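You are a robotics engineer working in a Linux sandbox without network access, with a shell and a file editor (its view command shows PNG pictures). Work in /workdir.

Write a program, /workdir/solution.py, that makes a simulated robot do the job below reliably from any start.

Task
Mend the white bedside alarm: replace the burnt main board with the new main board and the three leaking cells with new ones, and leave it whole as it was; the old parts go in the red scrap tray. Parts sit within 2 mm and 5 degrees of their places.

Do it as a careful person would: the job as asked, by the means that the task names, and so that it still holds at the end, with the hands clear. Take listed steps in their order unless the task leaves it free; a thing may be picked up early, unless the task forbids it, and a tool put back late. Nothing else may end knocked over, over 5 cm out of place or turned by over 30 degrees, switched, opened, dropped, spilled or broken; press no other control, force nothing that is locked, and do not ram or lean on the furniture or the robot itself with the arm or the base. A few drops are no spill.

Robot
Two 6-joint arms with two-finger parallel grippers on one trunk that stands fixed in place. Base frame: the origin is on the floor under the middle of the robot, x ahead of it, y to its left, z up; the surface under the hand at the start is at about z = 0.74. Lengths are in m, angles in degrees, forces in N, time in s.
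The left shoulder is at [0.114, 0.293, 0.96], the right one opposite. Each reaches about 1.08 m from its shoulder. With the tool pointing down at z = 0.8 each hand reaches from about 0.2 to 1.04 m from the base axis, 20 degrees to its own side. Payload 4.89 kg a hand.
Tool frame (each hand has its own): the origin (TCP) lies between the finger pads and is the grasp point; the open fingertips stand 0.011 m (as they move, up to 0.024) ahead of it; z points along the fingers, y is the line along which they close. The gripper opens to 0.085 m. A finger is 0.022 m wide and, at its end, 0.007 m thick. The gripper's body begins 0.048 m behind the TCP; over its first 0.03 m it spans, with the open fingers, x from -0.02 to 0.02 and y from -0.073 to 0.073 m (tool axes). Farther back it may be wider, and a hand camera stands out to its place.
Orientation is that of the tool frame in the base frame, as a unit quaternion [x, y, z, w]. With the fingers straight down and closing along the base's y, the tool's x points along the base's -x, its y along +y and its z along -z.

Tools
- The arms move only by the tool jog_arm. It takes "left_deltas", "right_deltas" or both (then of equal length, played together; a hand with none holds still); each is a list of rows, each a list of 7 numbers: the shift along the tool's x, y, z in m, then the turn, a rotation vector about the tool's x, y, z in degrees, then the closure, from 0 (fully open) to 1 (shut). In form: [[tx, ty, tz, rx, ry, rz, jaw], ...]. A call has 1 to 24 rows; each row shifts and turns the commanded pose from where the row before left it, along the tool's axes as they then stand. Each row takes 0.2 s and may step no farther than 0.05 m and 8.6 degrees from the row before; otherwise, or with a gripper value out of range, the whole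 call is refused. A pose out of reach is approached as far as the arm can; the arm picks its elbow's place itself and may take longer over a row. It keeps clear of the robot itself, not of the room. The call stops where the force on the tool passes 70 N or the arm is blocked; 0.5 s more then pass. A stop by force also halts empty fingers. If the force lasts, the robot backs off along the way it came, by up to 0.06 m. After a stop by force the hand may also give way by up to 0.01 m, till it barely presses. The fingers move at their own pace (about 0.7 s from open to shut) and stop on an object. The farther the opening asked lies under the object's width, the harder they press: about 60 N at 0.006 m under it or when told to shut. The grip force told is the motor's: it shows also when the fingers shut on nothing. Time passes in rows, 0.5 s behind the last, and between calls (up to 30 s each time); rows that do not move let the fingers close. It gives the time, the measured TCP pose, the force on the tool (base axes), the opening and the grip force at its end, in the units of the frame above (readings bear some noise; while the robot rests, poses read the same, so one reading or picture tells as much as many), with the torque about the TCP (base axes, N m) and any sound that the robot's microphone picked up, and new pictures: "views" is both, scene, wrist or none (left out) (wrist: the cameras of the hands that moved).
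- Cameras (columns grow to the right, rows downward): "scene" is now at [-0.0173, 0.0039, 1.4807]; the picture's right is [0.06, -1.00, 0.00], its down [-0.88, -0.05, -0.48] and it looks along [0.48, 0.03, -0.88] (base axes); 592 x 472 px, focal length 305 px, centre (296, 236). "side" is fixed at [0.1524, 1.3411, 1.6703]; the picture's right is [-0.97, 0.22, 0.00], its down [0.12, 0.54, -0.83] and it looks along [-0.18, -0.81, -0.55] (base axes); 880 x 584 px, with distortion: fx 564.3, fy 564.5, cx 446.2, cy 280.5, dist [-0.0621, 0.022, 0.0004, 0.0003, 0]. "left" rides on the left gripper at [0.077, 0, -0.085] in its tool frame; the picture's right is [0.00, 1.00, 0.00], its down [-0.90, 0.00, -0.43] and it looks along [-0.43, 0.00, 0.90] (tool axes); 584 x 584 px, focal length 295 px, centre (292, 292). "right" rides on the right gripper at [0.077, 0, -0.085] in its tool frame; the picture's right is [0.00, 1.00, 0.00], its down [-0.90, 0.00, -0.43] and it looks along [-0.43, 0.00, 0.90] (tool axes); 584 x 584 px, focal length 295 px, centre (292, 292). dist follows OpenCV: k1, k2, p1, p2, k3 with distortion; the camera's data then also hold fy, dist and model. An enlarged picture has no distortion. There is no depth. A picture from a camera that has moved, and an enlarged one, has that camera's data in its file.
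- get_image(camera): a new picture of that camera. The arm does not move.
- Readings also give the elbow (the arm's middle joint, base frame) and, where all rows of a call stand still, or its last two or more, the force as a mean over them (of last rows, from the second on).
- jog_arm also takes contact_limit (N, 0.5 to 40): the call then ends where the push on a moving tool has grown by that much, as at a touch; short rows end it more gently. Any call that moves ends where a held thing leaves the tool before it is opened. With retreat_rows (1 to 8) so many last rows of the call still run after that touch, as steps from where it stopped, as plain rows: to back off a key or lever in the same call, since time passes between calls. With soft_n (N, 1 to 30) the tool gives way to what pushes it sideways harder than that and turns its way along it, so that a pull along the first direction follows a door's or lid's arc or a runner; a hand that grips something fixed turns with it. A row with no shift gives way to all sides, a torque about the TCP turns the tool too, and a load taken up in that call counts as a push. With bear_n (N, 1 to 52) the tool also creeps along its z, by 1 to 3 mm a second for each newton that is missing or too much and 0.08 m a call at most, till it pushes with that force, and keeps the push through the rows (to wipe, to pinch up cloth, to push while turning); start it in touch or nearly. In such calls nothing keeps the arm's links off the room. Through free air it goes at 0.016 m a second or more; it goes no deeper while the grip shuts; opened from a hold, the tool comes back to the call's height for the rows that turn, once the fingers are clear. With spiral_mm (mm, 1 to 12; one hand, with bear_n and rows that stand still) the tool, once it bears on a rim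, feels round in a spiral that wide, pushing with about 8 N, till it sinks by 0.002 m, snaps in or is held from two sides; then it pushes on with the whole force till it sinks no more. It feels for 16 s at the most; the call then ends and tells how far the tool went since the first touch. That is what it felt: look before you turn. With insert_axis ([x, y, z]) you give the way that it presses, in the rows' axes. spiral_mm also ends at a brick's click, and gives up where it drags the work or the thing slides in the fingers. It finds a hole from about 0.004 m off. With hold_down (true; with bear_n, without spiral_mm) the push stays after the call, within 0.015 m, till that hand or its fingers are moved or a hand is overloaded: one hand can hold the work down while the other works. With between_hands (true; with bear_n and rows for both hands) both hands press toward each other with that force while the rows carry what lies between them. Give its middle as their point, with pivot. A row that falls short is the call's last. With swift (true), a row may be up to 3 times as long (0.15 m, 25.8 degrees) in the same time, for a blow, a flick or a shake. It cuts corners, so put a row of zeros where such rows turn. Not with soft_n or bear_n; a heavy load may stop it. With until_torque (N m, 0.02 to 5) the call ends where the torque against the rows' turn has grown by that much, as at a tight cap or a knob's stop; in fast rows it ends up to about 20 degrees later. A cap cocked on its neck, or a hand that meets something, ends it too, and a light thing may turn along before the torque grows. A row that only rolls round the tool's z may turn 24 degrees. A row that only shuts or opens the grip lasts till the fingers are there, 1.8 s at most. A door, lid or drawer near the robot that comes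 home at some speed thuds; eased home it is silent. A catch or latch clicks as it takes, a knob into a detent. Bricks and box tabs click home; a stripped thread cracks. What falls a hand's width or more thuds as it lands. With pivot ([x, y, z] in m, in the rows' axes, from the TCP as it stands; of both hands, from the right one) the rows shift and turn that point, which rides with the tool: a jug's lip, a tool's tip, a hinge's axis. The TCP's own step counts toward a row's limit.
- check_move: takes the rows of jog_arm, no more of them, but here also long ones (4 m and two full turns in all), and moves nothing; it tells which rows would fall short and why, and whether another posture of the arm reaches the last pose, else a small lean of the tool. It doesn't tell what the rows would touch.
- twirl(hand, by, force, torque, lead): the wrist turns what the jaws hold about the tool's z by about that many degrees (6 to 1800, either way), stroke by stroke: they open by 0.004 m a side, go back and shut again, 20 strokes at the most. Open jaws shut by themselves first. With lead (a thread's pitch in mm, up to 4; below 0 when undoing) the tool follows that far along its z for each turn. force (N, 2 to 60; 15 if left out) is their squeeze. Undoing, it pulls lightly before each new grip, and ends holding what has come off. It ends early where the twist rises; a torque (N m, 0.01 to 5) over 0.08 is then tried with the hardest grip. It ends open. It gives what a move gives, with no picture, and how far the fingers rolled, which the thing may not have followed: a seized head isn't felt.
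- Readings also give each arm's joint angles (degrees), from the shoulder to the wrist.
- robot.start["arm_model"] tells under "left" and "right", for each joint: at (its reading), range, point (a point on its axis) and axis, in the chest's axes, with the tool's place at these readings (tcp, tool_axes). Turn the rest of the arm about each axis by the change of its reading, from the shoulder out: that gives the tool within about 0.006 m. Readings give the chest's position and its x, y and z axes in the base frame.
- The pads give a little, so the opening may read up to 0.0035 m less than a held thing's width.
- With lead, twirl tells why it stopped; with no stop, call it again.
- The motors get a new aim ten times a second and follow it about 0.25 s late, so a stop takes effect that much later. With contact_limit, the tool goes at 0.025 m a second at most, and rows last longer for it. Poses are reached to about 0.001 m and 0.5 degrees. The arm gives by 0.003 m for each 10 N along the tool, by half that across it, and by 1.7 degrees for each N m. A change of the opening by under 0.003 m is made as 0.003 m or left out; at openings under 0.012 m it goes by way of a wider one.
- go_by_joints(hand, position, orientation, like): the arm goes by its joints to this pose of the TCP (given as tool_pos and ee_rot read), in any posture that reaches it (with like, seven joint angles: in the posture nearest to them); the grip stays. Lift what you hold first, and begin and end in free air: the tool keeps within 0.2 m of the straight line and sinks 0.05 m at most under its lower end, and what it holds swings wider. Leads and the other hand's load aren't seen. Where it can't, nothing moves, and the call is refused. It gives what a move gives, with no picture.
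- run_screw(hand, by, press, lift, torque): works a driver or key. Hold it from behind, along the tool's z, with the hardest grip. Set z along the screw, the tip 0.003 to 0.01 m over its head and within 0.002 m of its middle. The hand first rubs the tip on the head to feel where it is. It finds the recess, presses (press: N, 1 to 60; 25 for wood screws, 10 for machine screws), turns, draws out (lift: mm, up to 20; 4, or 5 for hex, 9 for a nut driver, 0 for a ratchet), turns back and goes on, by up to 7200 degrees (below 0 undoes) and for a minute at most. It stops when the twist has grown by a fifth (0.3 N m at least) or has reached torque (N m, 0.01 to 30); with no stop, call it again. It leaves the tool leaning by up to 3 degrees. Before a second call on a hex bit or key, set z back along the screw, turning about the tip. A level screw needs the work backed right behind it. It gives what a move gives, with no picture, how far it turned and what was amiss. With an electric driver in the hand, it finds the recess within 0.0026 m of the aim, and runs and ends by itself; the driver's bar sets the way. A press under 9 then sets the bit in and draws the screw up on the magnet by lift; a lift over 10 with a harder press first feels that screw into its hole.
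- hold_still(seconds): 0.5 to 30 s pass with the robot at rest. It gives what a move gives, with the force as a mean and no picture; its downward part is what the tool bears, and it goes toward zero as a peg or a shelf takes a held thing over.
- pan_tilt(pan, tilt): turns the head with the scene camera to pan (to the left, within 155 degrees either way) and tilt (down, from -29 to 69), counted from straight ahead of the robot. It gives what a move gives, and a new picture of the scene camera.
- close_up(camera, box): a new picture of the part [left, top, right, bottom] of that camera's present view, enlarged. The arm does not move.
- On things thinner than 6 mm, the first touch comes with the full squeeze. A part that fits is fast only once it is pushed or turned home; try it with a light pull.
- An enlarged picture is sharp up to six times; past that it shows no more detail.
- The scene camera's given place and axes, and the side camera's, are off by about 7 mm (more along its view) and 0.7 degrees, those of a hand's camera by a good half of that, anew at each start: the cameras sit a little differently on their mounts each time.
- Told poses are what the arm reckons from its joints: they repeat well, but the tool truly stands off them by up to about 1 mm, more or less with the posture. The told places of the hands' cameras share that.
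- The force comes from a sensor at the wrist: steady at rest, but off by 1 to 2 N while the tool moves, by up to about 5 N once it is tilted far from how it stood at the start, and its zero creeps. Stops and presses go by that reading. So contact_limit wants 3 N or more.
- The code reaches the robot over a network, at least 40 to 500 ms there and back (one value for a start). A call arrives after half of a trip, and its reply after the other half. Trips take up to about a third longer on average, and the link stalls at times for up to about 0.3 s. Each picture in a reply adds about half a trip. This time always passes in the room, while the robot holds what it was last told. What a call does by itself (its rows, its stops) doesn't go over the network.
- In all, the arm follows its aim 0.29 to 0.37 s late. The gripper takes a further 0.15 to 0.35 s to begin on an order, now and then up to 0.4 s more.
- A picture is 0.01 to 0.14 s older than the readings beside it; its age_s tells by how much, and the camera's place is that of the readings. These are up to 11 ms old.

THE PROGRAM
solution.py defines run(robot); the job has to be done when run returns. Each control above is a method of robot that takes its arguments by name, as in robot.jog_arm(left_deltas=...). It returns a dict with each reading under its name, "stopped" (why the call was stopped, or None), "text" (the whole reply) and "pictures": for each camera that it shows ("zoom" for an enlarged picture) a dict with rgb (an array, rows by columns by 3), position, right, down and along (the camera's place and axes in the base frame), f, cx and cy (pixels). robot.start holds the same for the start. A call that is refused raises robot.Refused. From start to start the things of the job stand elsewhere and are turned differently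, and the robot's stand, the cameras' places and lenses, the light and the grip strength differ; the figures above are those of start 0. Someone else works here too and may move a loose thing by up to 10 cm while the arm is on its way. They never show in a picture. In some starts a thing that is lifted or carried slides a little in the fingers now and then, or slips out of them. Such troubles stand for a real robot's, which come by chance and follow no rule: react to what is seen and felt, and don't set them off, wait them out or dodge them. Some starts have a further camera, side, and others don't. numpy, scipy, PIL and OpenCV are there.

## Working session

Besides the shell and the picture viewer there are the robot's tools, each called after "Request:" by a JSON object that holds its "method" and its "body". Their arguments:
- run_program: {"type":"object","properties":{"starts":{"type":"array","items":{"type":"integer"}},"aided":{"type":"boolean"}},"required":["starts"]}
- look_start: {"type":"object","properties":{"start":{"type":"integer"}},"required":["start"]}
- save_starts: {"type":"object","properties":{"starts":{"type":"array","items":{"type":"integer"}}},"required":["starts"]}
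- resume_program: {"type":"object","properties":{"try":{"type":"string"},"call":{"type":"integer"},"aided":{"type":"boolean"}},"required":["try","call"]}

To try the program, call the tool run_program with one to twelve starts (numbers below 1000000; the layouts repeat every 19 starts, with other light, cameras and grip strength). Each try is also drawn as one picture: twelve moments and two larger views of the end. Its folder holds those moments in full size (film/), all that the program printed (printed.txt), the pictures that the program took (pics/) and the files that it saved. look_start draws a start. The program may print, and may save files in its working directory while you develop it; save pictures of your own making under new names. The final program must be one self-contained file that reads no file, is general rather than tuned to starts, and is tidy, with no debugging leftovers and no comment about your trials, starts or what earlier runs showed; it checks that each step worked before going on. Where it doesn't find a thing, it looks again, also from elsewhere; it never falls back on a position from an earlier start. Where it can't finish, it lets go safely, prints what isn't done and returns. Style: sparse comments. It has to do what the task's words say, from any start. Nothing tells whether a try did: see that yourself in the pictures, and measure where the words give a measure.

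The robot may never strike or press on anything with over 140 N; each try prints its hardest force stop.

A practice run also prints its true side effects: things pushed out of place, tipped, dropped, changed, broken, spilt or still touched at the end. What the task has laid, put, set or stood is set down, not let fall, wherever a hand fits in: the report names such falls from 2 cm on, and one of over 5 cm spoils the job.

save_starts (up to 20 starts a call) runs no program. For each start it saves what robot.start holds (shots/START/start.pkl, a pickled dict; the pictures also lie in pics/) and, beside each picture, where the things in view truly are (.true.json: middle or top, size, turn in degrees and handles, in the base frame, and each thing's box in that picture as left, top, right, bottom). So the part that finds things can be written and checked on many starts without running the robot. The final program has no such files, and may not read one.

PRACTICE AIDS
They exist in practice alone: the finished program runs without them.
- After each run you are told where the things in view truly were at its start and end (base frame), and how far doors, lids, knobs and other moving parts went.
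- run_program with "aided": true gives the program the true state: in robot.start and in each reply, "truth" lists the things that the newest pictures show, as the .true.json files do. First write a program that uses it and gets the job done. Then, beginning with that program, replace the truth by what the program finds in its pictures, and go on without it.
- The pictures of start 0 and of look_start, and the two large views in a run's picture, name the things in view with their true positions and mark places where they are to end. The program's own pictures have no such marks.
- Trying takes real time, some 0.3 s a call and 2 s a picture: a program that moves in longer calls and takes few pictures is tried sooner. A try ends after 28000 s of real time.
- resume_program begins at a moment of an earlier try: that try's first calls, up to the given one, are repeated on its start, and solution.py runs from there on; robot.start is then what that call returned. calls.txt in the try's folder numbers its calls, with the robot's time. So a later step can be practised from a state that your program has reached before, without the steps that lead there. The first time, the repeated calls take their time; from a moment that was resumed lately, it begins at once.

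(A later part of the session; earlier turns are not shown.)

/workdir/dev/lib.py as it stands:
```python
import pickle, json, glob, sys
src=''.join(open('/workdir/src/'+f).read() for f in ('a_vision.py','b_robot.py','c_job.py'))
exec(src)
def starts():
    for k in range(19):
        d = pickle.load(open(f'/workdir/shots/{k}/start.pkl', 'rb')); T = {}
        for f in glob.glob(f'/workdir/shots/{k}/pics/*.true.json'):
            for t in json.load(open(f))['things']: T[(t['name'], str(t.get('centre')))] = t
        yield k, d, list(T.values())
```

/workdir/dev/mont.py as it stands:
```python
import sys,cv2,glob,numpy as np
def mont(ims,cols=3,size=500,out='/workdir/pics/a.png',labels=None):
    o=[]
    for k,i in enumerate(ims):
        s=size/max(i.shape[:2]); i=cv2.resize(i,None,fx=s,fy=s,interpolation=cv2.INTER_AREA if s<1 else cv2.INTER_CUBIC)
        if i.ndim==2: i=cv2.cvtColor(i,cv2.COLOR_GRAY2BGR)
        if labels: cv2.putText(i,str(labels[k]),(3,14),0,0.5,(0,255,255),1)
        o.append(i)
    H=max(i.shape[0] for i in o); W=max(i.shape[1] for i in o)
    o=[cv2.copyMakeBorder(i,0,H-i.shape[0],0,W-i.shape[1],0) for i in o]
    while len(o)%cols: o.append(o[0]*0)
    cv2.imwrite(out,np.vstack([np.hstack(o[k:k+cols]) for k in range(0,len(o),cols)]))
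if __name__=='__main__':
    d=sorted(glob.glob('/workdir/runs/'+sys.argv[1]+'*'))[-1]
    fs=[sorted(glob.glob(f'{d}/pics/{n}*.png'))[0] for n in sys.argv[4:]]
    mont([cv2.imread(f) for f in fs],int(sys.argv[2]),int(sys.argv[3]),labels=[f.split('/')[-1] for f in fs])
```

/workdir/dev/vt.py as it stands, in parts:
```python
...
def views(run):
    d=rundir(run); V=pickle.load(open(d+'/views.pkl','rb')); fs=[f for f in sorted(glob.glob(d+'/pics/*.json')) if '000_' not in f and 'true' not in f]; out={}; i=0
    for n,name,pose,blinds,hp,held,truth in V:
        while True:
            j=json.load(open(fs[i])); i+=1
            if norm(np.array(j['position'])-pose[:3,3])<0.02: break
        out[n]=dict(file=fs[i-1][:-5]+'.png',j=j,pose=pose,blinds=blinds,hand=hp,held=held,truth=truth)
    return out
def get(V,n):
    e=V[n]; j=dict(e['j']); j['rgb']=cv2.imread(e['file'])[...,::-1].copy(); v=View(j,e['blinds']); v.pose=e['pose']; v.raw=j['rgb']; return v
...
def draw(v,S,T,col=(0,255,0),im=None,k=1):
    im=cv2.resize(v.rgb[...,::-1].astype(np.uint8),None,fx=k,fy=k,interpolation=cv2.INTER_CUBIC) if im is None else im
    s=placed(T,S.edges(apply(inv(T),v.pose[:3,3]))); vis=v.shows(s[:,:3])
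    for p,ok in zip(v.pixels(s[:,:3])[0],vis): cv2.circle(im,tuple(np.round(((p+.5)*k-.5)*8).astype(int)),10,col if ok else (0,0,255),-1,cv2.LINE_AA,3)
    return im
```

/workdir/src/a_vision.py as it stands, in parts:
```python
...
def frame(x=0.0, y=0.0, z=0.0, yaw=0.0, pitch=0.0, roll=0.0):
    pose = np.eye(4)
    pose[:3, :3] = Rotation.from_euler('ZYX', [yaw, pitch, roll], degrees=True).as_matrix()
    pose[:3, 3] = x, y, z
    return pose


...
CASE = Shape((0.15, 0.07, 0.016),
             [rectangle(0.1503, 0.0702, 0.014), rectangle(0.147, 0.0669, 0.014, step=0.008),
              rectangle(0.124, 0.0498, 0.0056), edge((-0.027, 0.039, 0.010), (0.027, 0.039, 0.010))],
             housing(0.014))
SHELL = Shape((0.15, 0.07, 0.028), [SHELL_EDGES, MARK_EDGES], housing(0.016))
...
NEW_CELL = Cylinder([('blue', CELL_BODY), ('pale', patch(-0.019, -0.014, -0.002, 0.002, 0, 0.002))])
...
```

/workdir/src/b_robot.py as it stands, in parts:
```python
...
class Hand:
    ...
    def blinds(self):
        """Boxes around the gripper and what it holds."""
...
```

```bash
cd /workdir/dev && cat > t6.py <<'E'
from vt import *
A=views('023_start0'); B=views('023_start4'); C=views('023_start2')
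def held(V,n,S):
    v=get(V,n); v.blinds.pop(); return draw(v,S,V[n]['hand']@V[n]['held'])
mont([draw(get(A,213),CASE,frame(0.3895,0.1805,0.7505,-78)),draw(get(B,256),CASE,frame(0.3455,0.0734,0.7509,-103.6)),held(A,195,SHELL),held(C,298,NEW_CELL),held(C,316,NEW_CELL),held(C,330,NEW_CELL)],3,520)
E
python3 t6.py
```

```text
(no output)
```

View /workdir/pics/a.png

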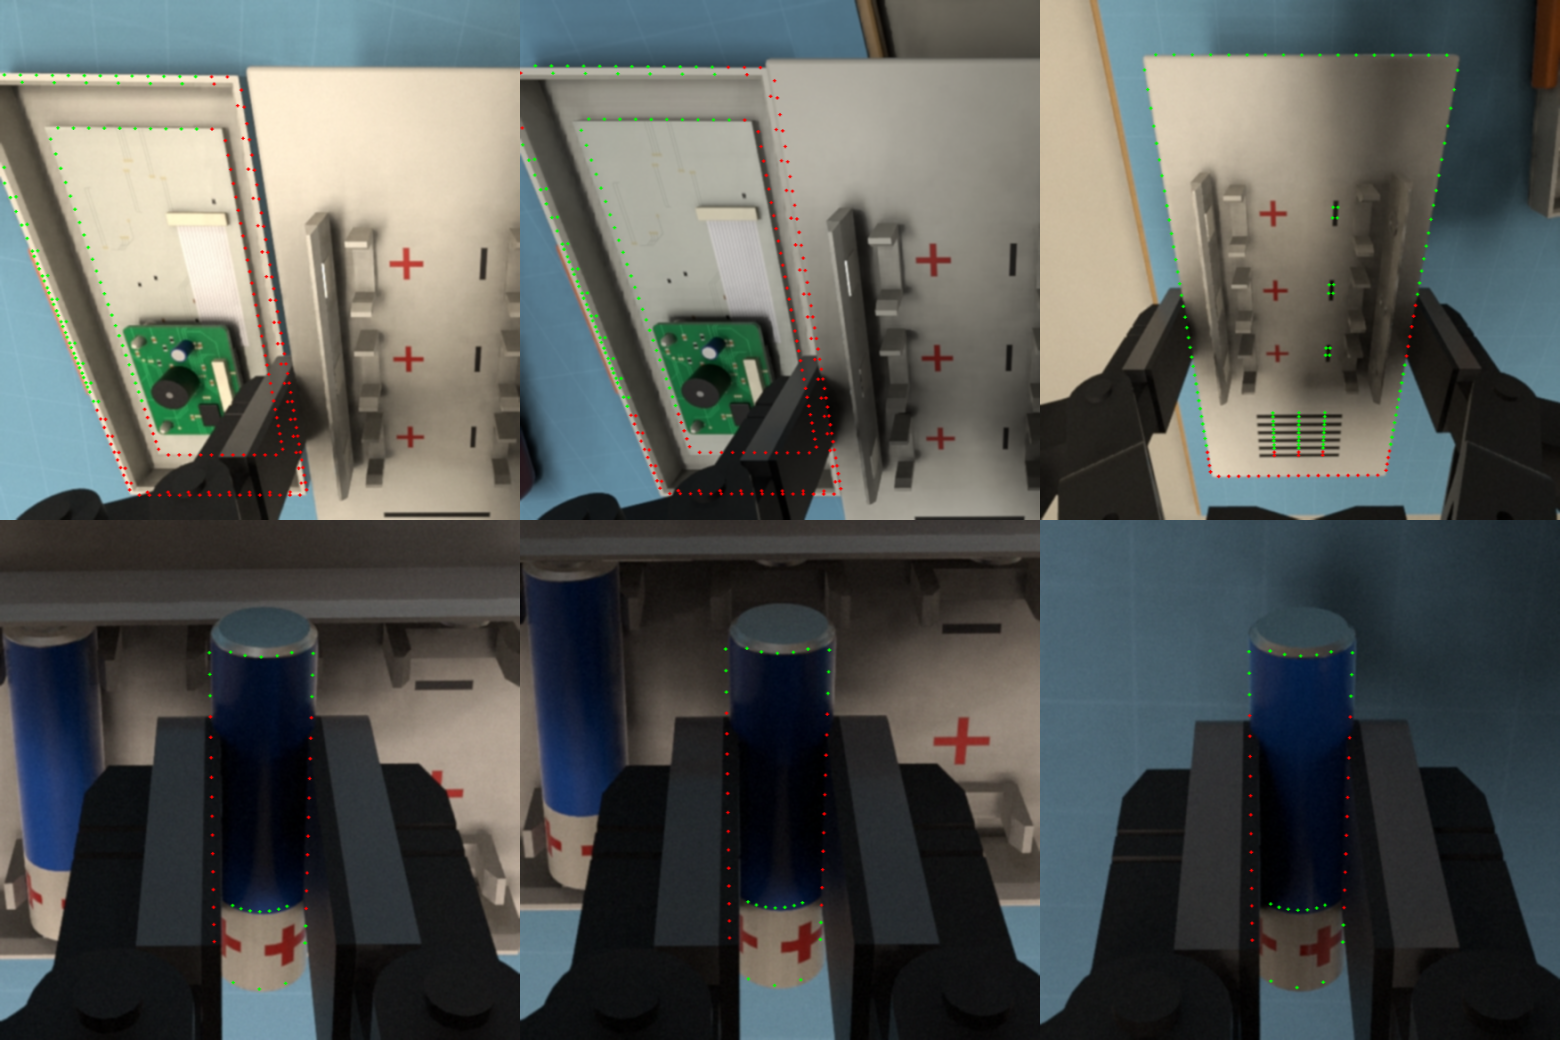

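```bash
cd /workdir && wc -l src/*.py && cat src/a_vision.py
```

```text
  423 src/a_vision.py
  248 src/b_robot.py
  710 src/c_job.py
 1381 total
"""Mends the bedside alarm: new main board, new cells, old parts into the scrap tray.

The left hand holds the clock, the right hand does the work. Every part is measured by
fitting its edges to a hand-camera picture just before it is gripped or put in.
Lengths are in metres and angles in degrees; poses are 4 x 4 matrices in the base frame.
"""
import copy
import itertools
from functools import partial

import cv2
import numpy as np
from numpy.linalg import inv, norm
from scipy.spatial.transform import Rotation


# Geometry

def frame(x=0.0, y=0.0, z=0.0, yaw=0.0, pitch=0.0, roll=0.0):
    pose = np.eye(4)
    pose[:3, :3] = Rotation.from_euler('ZYX', [yaw, pitch, roll], degrees=True).as_matrix()
    pose[:3, 3] = x, y, z
    return pose


def nudge(step):
    """Pose of a shift and a rotation vector in radians."""
    pose = np.eye(4)
    pose[:3, :3] = cv2.Rodrigues(np.array(step[3:], float))[0]
    pose[:3, 3] = step[:3]
    return pose


def apply(pose, points):
    return np.asarray(points, float) @ pose[:3, :3].T + pose[:3, 3]


def wrap(angle):
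    return (angle + 180) % 360 - 180


def heading(pose):
    return np.degrees(np.arctan2(pose[1, 0], pose[0, 0]))


def apart(a, b):
    """Distance and angle between two poses."""
    turn = Rotation.from_matrix(a[:3, :3].T @ b[:3, :3]).magnitude()
    return norm(a[:3, 3] - b[:3, 3]), np.degrees(turn)


def raised(pose, by):
    return frame(z=by) @ pose


def at_height(pose, z):
    return raised(pose, z - pose[2, 3])


def levelled(pose):
    return frame(*pose[:3, 3], heading(pose))


def inside(pose, box, points, margin=0.0):
    """Which points lie over or under a box."""
    local = apply(inv(levelled(pose)), points)[..., :2]
    return np.all((local > box[0, :2] - margin) & (local < box[1, :2] + margin), -1)


def lattice(xs, ys, zs=(0.0,)):
    return np.array(list(itertools.product(xs, ys, zs)), float)


def patch(x0, x1, y0, y1, z=0.0, step=0.005):
    return lattice(np.linspace(x0, x1, int((x1 - x0) / step) + 2),
                   np.linspace(y0, y1, int((y1 - y0) / step) + 2), [z])


# Shapes. An edge sample is a row of point, tangent and the side it is seen from.

def edge(a, b, seen_from=(0, 0, 1), step=0.004):
    a, b = np.array(a, float), np.array(b, float)
    count = max(1, int(norm(b - a) / step))
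    points = a + np.outer((np.arange(count) + 0.5) / count, b - a)
    return np.hstack([points, np.tile([*(b - a) / norm(b - a), *seen_from], (count, 1))])


def rectangle(length, width, z, x=0.0, y=0.0, corner=0.001, walls=False, step=0.004):
    """Edges of a level rectangle; with walls, each is seen only from outside its wall."""
    a, b, sides = length / 2, width / 2, []
    for s in (-1, 1):
        sides.append(edge((x - a + corner, y + s * b, z), (x + a - corner, y + s * b, z),
                          (0, s, 0) if walls else (0, 0, 1), step))
        sides.append(edge((x + s * a, y - b + corner, z), (x + s * a, y + b - corner, z),
                          (s, 0, 0) if walls else (0, 0, 1), step))
    return np.vstack(sides)


def placed(pose, samples):
    turn = pose[:3, :3].T
    return np.hstack([apply(pose, samples[:, :3]), samples[:, 3:6] @ turn, samples[:, 6:] @ turn])


def border(length, width, z, step=0.01):
    return rectangle(length, width, z, step=step)[:, :3]


class Shape:
    """A part's edges and colours in its own frame, whose origin is under its middle."""

    def __init__(self, size, edges, colours):
        self.box = np.array([[-0.5, -0.5, 0], [0.5, 0.5, 1]]) * size
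        self.samples = np.vstack(edges)
        self.colours = colours

    def edges(self, eye):
        sight = eye - self.samples[:, :3]
        facing = np.sum(sight * self.samples[:, 6:], 1) / norm(sight, axis=1)
        return self.samples[facing > 0.08]


class Cylinder:
    """A cell, with the origin in its middle and x pointing to its minus end."""

    RADIUS, MINUS, BAND, PLUS = 0.00525, 0.0211, -0.0102, -0.0213

    def __init__(self, colours):
        self.box = np.array([[-1], [1]]) * [0.02225, self.RADIUS, self.RADIUS]
        self.colours = colours

    def edges(self, eye):
        middle = np.arctan2(eye[2], eye[1])
        half = np.arccos(min(1.0, self.RADIUS / norm(eye[1:])))
        out = []
        for angle in (middle - half, middle + half):
            y, z = self.RADIUS * np.cos(angle), self.RADIUS * np.sin(angle)
            out.append(edge((self.PLUS + 0.001, y, z), (self.MINUS - 0.001, y, z), step=0.0025))
        for x, count in ((self.MINUS, 5), (self.BAND, 7), (self.PLUS, 3)):
            for angle in middle + np.linspace(-0.6, 0.6, count):
                c, s = np.cos(angle), np.sin(angle)
                out.append([[x, self.RADIUS * c, self.RADIUS * s, 0, -s, c, 0, c, s]])
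        return np.vstack(out)


# The clock lies on its face; its x runs from the grille to the far end, its y to the snooze bar.
SHELL_SEAT = frame(z=0.010)
LID_SEAT = frame(0.014, 0, 0.026)
BOARD_SEAT = frame(-0.0224, 0, 0.011)
CELL_SEATS = [frame(x, -0.0005, 0.033, yaw=-90) for x in (0.038, 0.014, -0.010)]
MAT_THICKNESS = 0.011

SHELL_EDGES = np.vstack(
    [rectangle(0.15, 0.07, 0.016)]
    + [edge((x, -0.014, 0.016), (x, 0.014, 0.016), step=0.009)
       for slot in range(6) for x in -0.06125 + 0.00436 * slot + np.array([-0.001, 0.001])])
MARK_EDGES = np.vstack(
    [edge((x - 0.003, y, 0.016), (x + 0.003, y, 0.016), step=0.003)
     for x in (0.038, 0.014, -0.010) for y in (-0.00985, -0.00855)])
LID_EDGES = np.vstack([rectangle(0.075, 0.055, 0.015), rectangle(0.075, 0.055, 0, walls=True)])
CASE_FOOT = rectangle(0.15, 0.07, 0, walls=True, step=0.008)
BOARD_EDGES = np.vstack([rectangle(0.046, 0.034, 0.0016, corner=0.002, step=0.0025),
                         rectangle(0.022, 0.004, 0.004, y=-0.013, step=0.003)])
BOARD_PATCH = border(0.040, 0.028, 0.0016, 0.005)
CELL_BODY = patch(-0.008, 0.019, -0.003, 0.003, 0, 0.004)


def housing(z):
    return [('plain', border(0.142, 0.062, z)), ('ground', border(0.17, 0.09, 0))]


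CLOSED_CLOCK = Shape((0.15, 0.07, 0.041), [placed(SHELL_SEAT, SHELL_EDGES), CASE_FOOT,
                                           placed(LID_SEAT, LID_EDGES)], housing(0.026))
OPEN_BAY = Shape((0.15, 0.07, 0.038), [placed(SHELL_SEAT, SHELL_EDGES), CASE_FOOT], housing(0.026))
CASE = Shape((0.15, 0.07, 0.016),
             [rectangle(0.1503, 0.0702, 0.014), rectangle(0.147, 0.0669, 0.014, step=0.008),
              rectangle(0.124, 0.0498, 0.0056), edge((-0.027, 0.039, 0.010), (0.027, 0.039, 0.010))],
             housing(0.014))
SHELL = Shape((0.15, 0.07, 0.028), [SHELL_EDGES, MARK_EDGES], housing(0.016))
LID = Shape((0.075, 0.055, 0.015), [LID_EDGES],
            [('plain', border(0.065, 0.045, 0.015)), ('ground', border(0.095, 0.075, 0))])
NEW_BOARD = Shape((0.046, 0.034, 0.010), [BOARD_EDGES], [('green', BOARD_PATCH)])
OLD_BOARD = Shape((0.046, 0.034, 0.010), [BOARD_EDGES], [('olive', BOARD_PATCH)])
NEW_CELL = Cylinder([('blue', CELL_BODY), ('pale', patch(-0.019, -0.014, -0.002, 0.002, 0, 0.002))])
OLD_CELL = Cylinder([('warm', CELL_BODY)])
TRAY = Shape((0.17, 0.12, 0.026), [rectangle(0.17, 0.12, 0.024, corner=0.012, step=0.008)],
             [('red', border(0.16, 0.11, 0.024)), ('ground', border(0.19, 0.14, 0.024))])
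MAT = Shape((0.64, 0.32, 0), [rectangle(0.638, 0.318, 0, step=0.02)],
            [('mat', border(0.62, 0.30, 0, 0.03)), ('plain', border(0.66, 0.34, 0, 0.03))])


# Pictures

MAT_TINT = np.array([-0.31, 0.14])
CONTRAST = np.array([[1 / 3, 1 / 3, 1 / 3], [1, 0, -1], [-0.5, 1, -0.5]], np.float32).T


def tint(rgb):
    """Red and blue against green, in logarithms."""
    logs = np.log(rgb + 8)
    return logs[..., [0, 2]] - logs[..., 1:2]


def colour_shares(tints):
    """How far each pixel is of each colour, from 0 to 1."""
    def ramp(value, low, high):
        return np.clip((value - low) / (high - low), 0, 1)

    r, b = tints[..., 0], tints[..., 1]
    blue = ramp(b, 0.28, 0.48)
    green = ramp(-r, 0.02, 0.15) * ramp(-b, 0.05, 0.2)
    red = ramp(r, 0.25, 0.45)
    cool = ramp(b - r, 0.18, 0.34)
    return {'blue': blue, 'green': green, 'red': red,
            'mat': cool * (1 - blue) * (1 - green),
            'plain': (1 - cool) * (1 - red) * (1 - green),
            'pale': 1 - cool,
            'ground': (1 - red) * (0.7 + 0.3 * cool),
            'olive': (1 - cool) * (1 - red) * (1 - green),
            'warm': ramp(r - b, 0.2, 0.45)}


class View:
    """A picture with its camera's pose and the boxes that may hide things in it."""

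    def __init__(self, picture, blinds=()):
        self.pose = np.eye(4)
        axes = np.array([picture['right'], picture['down'], picture['along']]).T
        self.pose[:3, :3] = Rotation.from_matrix(axes).as_matrix()
        self.pose[:3, 3] = picture['position']
        self.f = picture['f']
        self.centre = np.array([picture['cx'], picture['cy']]) - 0.5
        self.rgb = cv2.GaussianBlur(picture['rgb'].astype(np.float32), (0, 0), 0.9)
        self.blinds = list(blinds)
        tints = tint(self.rgb[::6, ::6]).reshape(-1, 2)
        on_mat = np.abs(tints[:, 1] - tints[:, 0] - 0.52) < 0.3
        self.cast = np.median(tints[on_mat], 0) - MAT_TINT if on_mat.mean() > 0.08 else np.zeros(2)

    def remounted(self, mount):
        other = copy.copy(self)
        other.pose = self.pose @ mount
        return other

    def without(self, blinds):
        other = copy.copy(self)
        other.blinds = self.blinds + blinds
        return other

    def pixels(self, points, mount=np.eye(4)):
        local = apply(inv(self.pose @ mount), points)
        scale = self.f / np.maximum(local[..., 2], 1e-3)
        return self.centre + local[..., :2] * scale[..., None], scale

    def shows(self, points):
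        pixels = self.pixels(points)[0]
        shown = np.all((pixels > 2) & (pixels < np.array(self.rgb.shape[1::-1]) - 3), -1)
        for pose, (low, high) in self.blinds:
            into = inv(pose)
            eye = apply(into, self.pose[:3, 3])
            ray = apply(into, points) - eye + 1e-9
            a, b = (low - eye) / ray, (high - eye) / ray
            enter, leave = np.minimum(a, b).max(-1), np.maximum(a, b).min(-1)
            shown &= (enter > leave) | (enter > 1) | (leave < 0)
        return shown

    def window(self, points):
        """The part of the picture that holds these points, as left, top, right, bottom."""
        pixels, size = self.pixels(points)[0], np.array(self.rgb.shape[1::-1])
        low = np.clip(pixels.min(0), 0, size - 50)
        return [int(v) for v in (*low, *np.clip(pixels.max(0), low + 50, size))]

    def sample(self, pixels, blur=0.0):
        rgb = cv2.GaussianBlur(self.rgb, (0, 0), blur) if blur > 0.7 else self.rgb
        return cv2.remap(rgb, pixels.astype(np.float32), None, cv2.INTER_LINEAR,
                         borderMode=cv2.BORDER_REPLICATE)


def find_edges(view, samples, reach):
    """For each sample: the nearby image edge as a pixel and a normal, and its strength."""
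    pixels, scale = view.pixels(samples[:, :3])
    along = view.pixels(samples[:, :3] + 0.0012 * samples[:, 3:6])[0] - pixels
    normal = along[:, ::-1] * [1, -1] / (norm(along, axis=1)[:, None] + 1e-9)
    span = max(2, int(np.ceil(reach * np.median(scale))))
    offsets = np.arange(-span - 2, span + 3)
    line = pixels[:, None] + offsets[:, None] * normal[:, None]
    profile = np.mean([view.sample(line + t * along[:, None]) for t in np.linspace(-1, 1, 5)], 0)
    slope = norm((profile[:, 2:] - profile[:, :-2]) @ CONTRAST, axis=2)
    slope /= profile.mean((1, 2))[:, None] + 15
    before, middle, after = slope[:, :-2], slope[:, 1:-1], slope[:, 2:]
    peaks = np.where((middle >= before) & (middle > after), middle, 0)
    best = np.argmax(np.sqrt(peaks) * np.exp(-(offsets[2:-2] / span) ** 2), 1)
    pick = np.arange(len(best)), best
    bend = np.maximum(2 * middle[pick] - before[pick] - after[pick], 1e-6)
    shift = best - span + np.clip(0.5 * (after[pick] - before[pick]) / bend, -0.5, 0.5)
    return pixels + shift[:, None] * normal, normal, peaks[pick]


def spread(x=0.0, y=0.0, z=0.0, roll=0.0, pitch=0.0, yaw=0.0):
    return np.array([x, y, z, *np.radians([roll, pitch, yaw])])


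LEVEL = spread(x=0.02, y=0.02, yaw=10)


def fit(shape, views, pose, free=LEVEL, free_mount=spread(), reach=0.003):
    """Fits a shape to pictures. Gives its pose, the share of its visible edges that were
    found (those along it count as much as those across), and the correction of the mount."""
    sigma = np.concatenate([free, free_mount])
    loose = np.flatnonzero(sigma)
    state, share = np.zeros(12), 0.0
    for window in np.geomspace(reach, 0.0008, 6):
        now, mount = pose @ nudge(state[:6]), nudge(state[6:])
        found = []
        for view in views:
            seen = view.remounted(mount)
            samples = shape.edges(apply(inv(now), seen.pose[:3, 3]))
            samples = samples[seen.shows(apply(now, samples[:, :3]))]
            if len(samples) >= 8:
                found.append((view, samples, *find_edges(seen, placed(now, samples), window)))
        if not found:
            return pose, 0.0, np.eye(4)

        def misses(values):
            part, camera, out = pose @ nudge(values[:6]), nudge(values[6:]), []
            for view, samples, target, normal, _ in found:
                pixels, scale = view.pixels(apply(part, samples[:, :3]), camera)
                out.append(np.sum((pixels - target) * normal, 1) / scale)
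            return np.concatenate(out)

        trust = np.clip(np.concatenate([f[4] for f in found]) / 0.06, 0, 1) ** 2
        miss = misses(state)
        slopes = np.array([(misses(state + 1e-5 * np.eye(12)[i]) - miss) / 1e-5 for i in loose]).T
        step = np.zeros(len(loose))
        for scale in (window / 2, window / 3, window / 4, window / 4):
            weight = trust / (1 + ((miss + slopes @ step) / scale) ** 2) ** 2 / 0.0003 ** 2
            prior = sigma[loose] ** -2
            step = -np.linalg.solve(slopes.T * weight @ slopes + np.diag(prior),
                                    slopes.T * weight @ miss + prior * state[loose])
        state[loose] += step
        hits = (np.abs(miss + slopes @ step) < 0.0005) & (trust > 0.3)
        along = np.concatenate([np.abs(f[1][:, 3]) > 0.5 for f in found])
        share = np.mean([hits[group].sum() / max(group.sum(), 6) for group in (along, ~along)])
    return pose @ nudge(state[:6]), share, nudge(state[6:])


class Plan:
    """The pictures redrawn from straight above, for one height."""

    def __init__(self, views, xs, ys, z):
        points = np.dstack([*np.meshgrid(xs, ys, indexing='ij'), np.full((len(xs), len(ys)), z)])
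        self.known = np.zeros(points.shape[:2], bool)
        rgb = np.zeros(points.shape, np.float32)
        tints = np.zeros((*self.known.shape, 2), np.float32)
        for view in views:
            pixels, scale = view.pixels(points)
            fresh = view.shows(points) & ~self.known
            if fresh.any():
                rgb[fresh] = view.sample(pixels, 0.4 * (xs[1] - xs[0]) * np.median(scale[fresh]))[fresh]
                tints[fresh] = tint(rgb[fresh]) - view.cast
                self.known |= fresh
        self.colours = colour_shares(tints)
        dx, dy = np.gradient(rgb @ CONTRAST, axis=(0, 1))
        power = np.sum(dx * dx + dy * dy, 2) + (0.04 * (rgb.mean(2) + 15)) ** 2
        self.grain = np.sum(dx * dx - dy * dy, 2) / power, np.sum(2 * dx * dy, 2) / power
        self.known = cv2.erode(self.known.astype(np.uint8), np.ones((3, 3))) > 0
        self.layers = {}

    def layer(self, key):
        """Evidence for a colour, or for edges whose normal lies at key * 10 degrees."""
        if key not in self.layers:
            if isinstance(key, str):
                values = self.colours[key]
            else:
                angle = np.radians(20 * key)
                values = np.maximum(self.grain[0] * np.cos(angle) + self.grain[1] * np.sin(angle), 0)
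            self.layers[key] = np.where(self.known, values, 0.4).astype(np.float32)
        return self.layers[key]


def search(shape, views, guess, radius, turn=180):
    """The best level pose of a shape within a radius and a turn of a guess, and its score."""
    extent = norm(shape.box[1, :2])
    cell = np.clip(radius / 60, 0.0008, max(0.0016, extent / 40))
    pad, half = int(1.5 * extent / cell) + 3, int(radius / cell)
    ticks = np.arange(-half - pad, half + pad + 1) * cell
    xs, ys, side = guess[0, 3] + ticks, guess[1, 3] + ticks, 2 * half + 1
    plans = {}

    def evidence(points, keys):
        total = np.zeros((side, side), np.float32)
        for (x, y, z), key in zip(points, keys):
            level = round(z / 0.002)
            if level not in plans:
                plans[level] = Plan(views, xs, ys, guess[2, 3] + 0.002 * level)
            i, j = pad + round(x / cell), pad + round(y / cell)
            total += plans[level].layer(key)[i:i + side, j:j + side]
        return total / len(points)

    samples = shape.edges(np.array([0, 0, 10.0]))
    samples = samples[np.linspace(0, len(samples) - 1, min(90, len(samples))).astype(int)]
    step = np.degrees(1.5 * cell / extent)
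    best = 0.0, guess
    for yaw in heading(guess) + np.linspace(-turn, turn, 2 * int(turn / step) + 3):
        turned = placed(frame(yaw=yaw), samples)
        normals = np.degrees(np.arctan2(turned[:, 3], -turned[:, 4]))
        score = evidence(turned[:, :3], np.round(normals / 10).astype(int) % 18)
        for name, points in shape.colours:
            score *= evidence(apply(frame(yaw=yaw), points), [name] * len(points))
        i, j = np.unravel_index(np.argmax(score), score.shape)
        if score[i, j] > best[0]:
            best = score[i, j], frame(xs[pad + i], ys[pad + j], guess[2, 3], yaw)
    return best[1], best[0]


def with_plus_end_right(view, pose):
    """Turns a new cell's pose so that the end with the red crosses is its plus end."""
    band = patch(Cylinder.PLUS + 0.001, Cylinder.BAND - 0.001, -0.004, 0.004, 0.003, 0.0005)

    def redness(candidate):
        tints = tint(view.sample(view.pixels(apply(candidate, band))[0][None])[0]) - view.cast
        return np.percentile(tints[:, 0] - np.maximum(tints[:, 1], 0), 95)

    best = max(pose, pose @ frame(Cylinder.MINUS + Cylinder.BAND, yaw=180), key=redness)
    return best if redness(best) > 0.25 else None
```

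```bash
cd /workdir && cat src/b_robot.py
```

```text
# The robot

class Trouble(Exception):
    """A step did not work out."""


class Slipped(Trouble):
    """The held part has left the fingers."""

    def __init__(self, hand, part):
        super().__init__(f'the {part.name} slipped')
        self.hand, self.part = hand, part


WIDE = 0.0855
GIVE = 0.00042
RESOLUTION = 0.001
POINTING_DOWN = frame(roll=180)
STAND_STILL = [[0] * 6] * 2


def fingertip(width):
    """How far the fingertips stand ahead of the TCP at this opening."""
    swing = np.sin(np.radians(-5.4)) + width / 0.1143
    return 0.011 + 0.05715 * (np.sqrt(1 - swing ** 2) - np.cos(np.radians(40.6)))


def grip_at(x, y, z, width, yaw=0.0, lean=0.0, along=0.0):
    """Tool pose that puts a point of the fingertips' line, this far along it, at x, y, z."""
    return frame(x, y, z, yaw, lean) @ POINTING_DOWN @ frame(-along, 0, -fingertip(width))


class Link:
    """The robot with its latest readings and the sounds heard."""

    def __init__(self, robot):
        self.robot, self.last, self.heard = robot, robot.start, ''

    def call(self, tool, **arguments):
        try:
            reply = getattr(self.robot, tool)(**arguments)
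        except self.robot.Refused as refusal:
            raise Trouble(f'{tool} was refused: {refusal}')
        if 'left_tool_pos' in reply:
            self.last = reply
        self.heard += ' '.join(line for line in reply['text'].splitlines() if 'heard' in line)
        return reply

    def close_up(self, camera, box):
        return self.call('close_up', camera=camera, box=box)['pictures']['zoom']


class Arm:
    """Joint angles for a tool pose, from the robot's arm model."""

    ELBOW, ROLL = (25, 159), 170

    def __init__(self, start, name):
        model, joints = start['arm_model'][name], [0, 1, 3, 4, 5, 6]
        chest = np.eye(4)
        chest[:3, :3], chest[:3, 3] = np.transpose(start['chest axes']), start['chest position']
        self.home = np.radians(model['at'])[joints]
        self.points = apply(chest, model['point'])[joints]
        self.axes = (model['axis'] @ chest[:3, :3].T)[joints]
        self.tool = np.eye(4)
        self.tool[:3, :3], self.tool[:3, 3] = np.transpose(model['tool_axes']), model['tcp']
        self.tool = chest @ self.tool
        self.sense = np.sign(self.axes[5] @ self.tool[:3, 2])

    def solve(self, goal):
        """The joint angles that come nearest to a pose, and whether they get there."""
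        angles = self.home.copy()
        angles[5] -= self.sense * np.radians(wrap(heading(goal) - heading(self.tool)))
        for _ in range(40):
            chain, points, axes = np.eye(4), [], []
            for point, axis, turn in zip(self.points, self.axes, angles - self.home):
                points.append(apply(chain, point))
                axes.append(chain[:3, :3] @ axis)
                chain = chain @ nudge([*point, *axis * turn]) @ nudge([*-point, 0, 0, 0])
            tool = chain @ self.tool
            twist = cv2.Rodrigues(goal[:3, :3] @ tool[:3, :3].T)[0].ravel()
            error = np.concatenate([goal[:3, 3] - tool[:3, 3], 0.3 * twist])
            if norm(error) < 0.001:
                break
            slopes = np.hstack([np.cross(axes, tool[:3, 3] - points), 0.3 * np.array(axes)]).T
            step = np.linalg.solve(slopes.T @ slopes + 1e-4 * np.eye(6), slopes.T @ error)
            angles += step * min(1, 0.35 / np.abs(step).max())
        return wrap(np.degrees(angles)), norm(error) < 0.001

    def reaches(self, goal, margin=0):
        """Whether the elbow is neither stretched nor folded up at this pose."""
        angles, there = self.solve(goal)
        return there and self.ELBOW[0] + margin < angles[2] < self.ELBOW[1] - margin

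    def roll(self, goal):
        """How far the wrist is turned from its middle, counted like the heading."""
        return -self.sense * self.solve(goal)[0][5]

    def within_roll(self, goal):
        roll = self.roll(goal)
        return goal @ frame(yaw=roll - np.clip(roll, -self.ROLL, self.ROLL))

    def within_reach(self, goal):
        """The pose, shifted toward the middle of the arm's range as far as is needed."""
        out = goal[:2, 3] - self.points[0, :2]
        step = frame(*out / norm(out) * (0.01 if norm(out) < 0.65 else -0.01))
        for _ in range(30):
            if self.reaches(goal, -2):
                break
            goal = step @ goal
        return goal


class Hand:
    def __init__(self, link, name, rest):
        self.link, self.name, self.rest = link, name, rest
        self.arm = Arm(link.robot.start, name)
        self.opening = WIDE
        self.bias = 0.0
        self.part = self.held = None
        self.lens = View(link.robot.start['pictures'][name])
        self.camera, self.mount = inv(self.pose) @ self.lens.pose, np.eye(4)

    def reading(self, what):
        return self.link.last[f'{self.name}_{what}']

    @property
    def pose(self):
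        pose = frame(*self.reading('tool_pos'))
        pose[:3, :3] = Rotation.from_quat(self.reading('ee_rot')).as_matrix()
        return raised(pose, self.bias)

    @property
    def width(self):
        return self.reading('gripper_width')

    @property
    def push(self):
        return self.reading('force')[2]

    def blinds(self):
        """Boxes around the gripper and what it holds."""
        inner, tip = self.width / 2, fingertip(self.width)
        boxes = [[(-0.039, -0.039, -0.2), (0.039, 0.039, -0.06)],
                 [(-0.022, -0.039, -0.1), (0.022, 0.039, -0.047)],
                 [(0.02, -0.02, -0.12), (0.06, 0.02, -0.08)]]
        for side in (-1, 1):
            boxes += [[(-0.012, side * inner, tip - 0.04), (0.012, side * (inner + 0.009), tip)],
                      [(-0.015, side * (inner + 0.005), -0.03), (0.015, side * (inner + 0.022), tip - 0.01)],
                      [(-0.021, side * (inner + 0.002), -0.1), (0.021, side * 0.077, tip - 0.036)]]
        blinds = [(self.pose, np.array(box)) for box in boxes]
        return blinds + ([(self.pose @ self.held, 1.05 * self.part.shape.box)] if self.part else [])

    def photo(self, points=None):
        """A picture of the hand's camera, enlarged to these points if there are any."""
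        if points is None:
            picture = self.link.call('get_image', camera=self.name)['pictures'][self.name]
        else:
            self.lens.pose = self.pose @ self.camera @ self.mount
            picture = self.link.close_up(self.name, self.lens.window(points))
        view = View(picture, self.blinds())
        view.pose = raised(view.pose, self.bias) @ self.mount
        return view

    def jog(self, rows, **options):
        jaw = float(np.clip(1 - self.opening / WIDE, 0, 1))
        rows = [[*map(float, row), jaw] for row in rows]
        stopped = self.link.call('jog_arm', **{self.name + '_deltas': rows}, **options)['stopped']
        if stopped and 'left the tool' in stopped:
            self.link.call('hold_still', seconds=0.6)
            stopped = None
        if self.part and self.width < self.part.width - 0.005:
            self.part.pose = self.pose @ self.held
            part, self.part = self.part, None
            raise Slipped(self, part)
        return stopped

    def rows(self, start, goal, step):
        """Rows along the straight line, turning the way that the wrist has room for."""
        spin = wrap(heading(goal) - heading(start))
        spin += 360 * round((self.arm.roll(goal) - self.arm.roll(start) - spin) / 360)
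        rest = Rotation.from_matrix((inv(start) @ frame(yaw=-spin) @ goal)[:3, :3]).as_rotvec()
        shift = goal[:3, 3] - start[:3, 3]
        count = int(max(norm(shift) / step, (abs(spin) + np.degrees(norm(rest))) / 8)) + 1
        rows, before = [], start
        for t in np.arange(1, count + 1) / count:
            pose = frame(yaw=t * spin) @ start @ nudge([0, 0, 0, *t * rest])
            pose[:3, 3] = start[:3, 3] + t * shift
            row, before = inv(before) @ pose, pose
            rows.append([*row[:3, 3], *Rotation.from_matrix(row[:3, :3]).as_rotvec(degrees=True)])
        return rows

    def play(self, goal, step, **options):
        rows = self.rows(self.pose, goal, step) + STAND_STILL
        for first in range(0, len(rows), 24):
            stopped = self.jog(rows[first:first + 24], **options)
            if stopped:
                return stopped
        return None

    def move(self, goal, step=0.04):
        """Moves through free air until the hand is there."""
        for _ in range(4):
            distance, angle = apart(self.pose, goal)
            if distance < 0.003 and angle < 1.2:
                return
            stopped = self.play(goal, step)
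            if stopped:
                raise Trouble(f'the {self.name} hand was stopped: {stopped}')
        raise Trouble(f'the {self.name} hand fell short')

    def settle(self, goal):
        """Takes out the last small error, in whole steps of the arm's resolution."""
        for _ in range(3):
            error = (goal - self.pose)[:3, 3] / RESOLUTION
            shift = RESOLUTION * np.round(error) * (np.abs(error) > 0.6)
            turn = Rotation.from_matrix((inv(self.pose) @ goal)[:3, :3]).as_rotvec(degrees=True)
            turn *= np.abs(turn) > 0.45
            if not shift.any() and not turn.any():
                return
            self.jog([[*shift @ self.pose[:3, :3], *turn]] + STAND_STILL)

    def lower(self, goal, force=4.0):
        """Goes gently to a pose; gives the height that is left if it touches before."""
        touched = self.play(goal, 0.004, contact_limit=force)
        return max(0.0, self.pose[2, 3] - goal[2, 3]) if touched else 0.0

    def shift(self, up):
        """Shifts the aim up or down, whatever the load, and waits for a steady force."""
        self.jog([[*self.pose[2, :3] * up, 0, 0, 0]] + STAND_STILL)

    def unload(self, zero):
        for _ in range(4):
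            if abs(self.push - zero) < 2.5:
                return
            self.shift(np.clip(GIVE * (self.push - zero), -0.02, 0.02))

    def set_opening(self, width):
        if width != self.opening:
            self.opening = width
            self.jog([[0] * 6])

    def squeeze(self, width):
        """Shuts the fingers hard on something this wide; tells whether it is there."""
        self.set_opening(max(0.0, width - 0.011))
        return width - 0.0037 < self.width < width + 0.002
```

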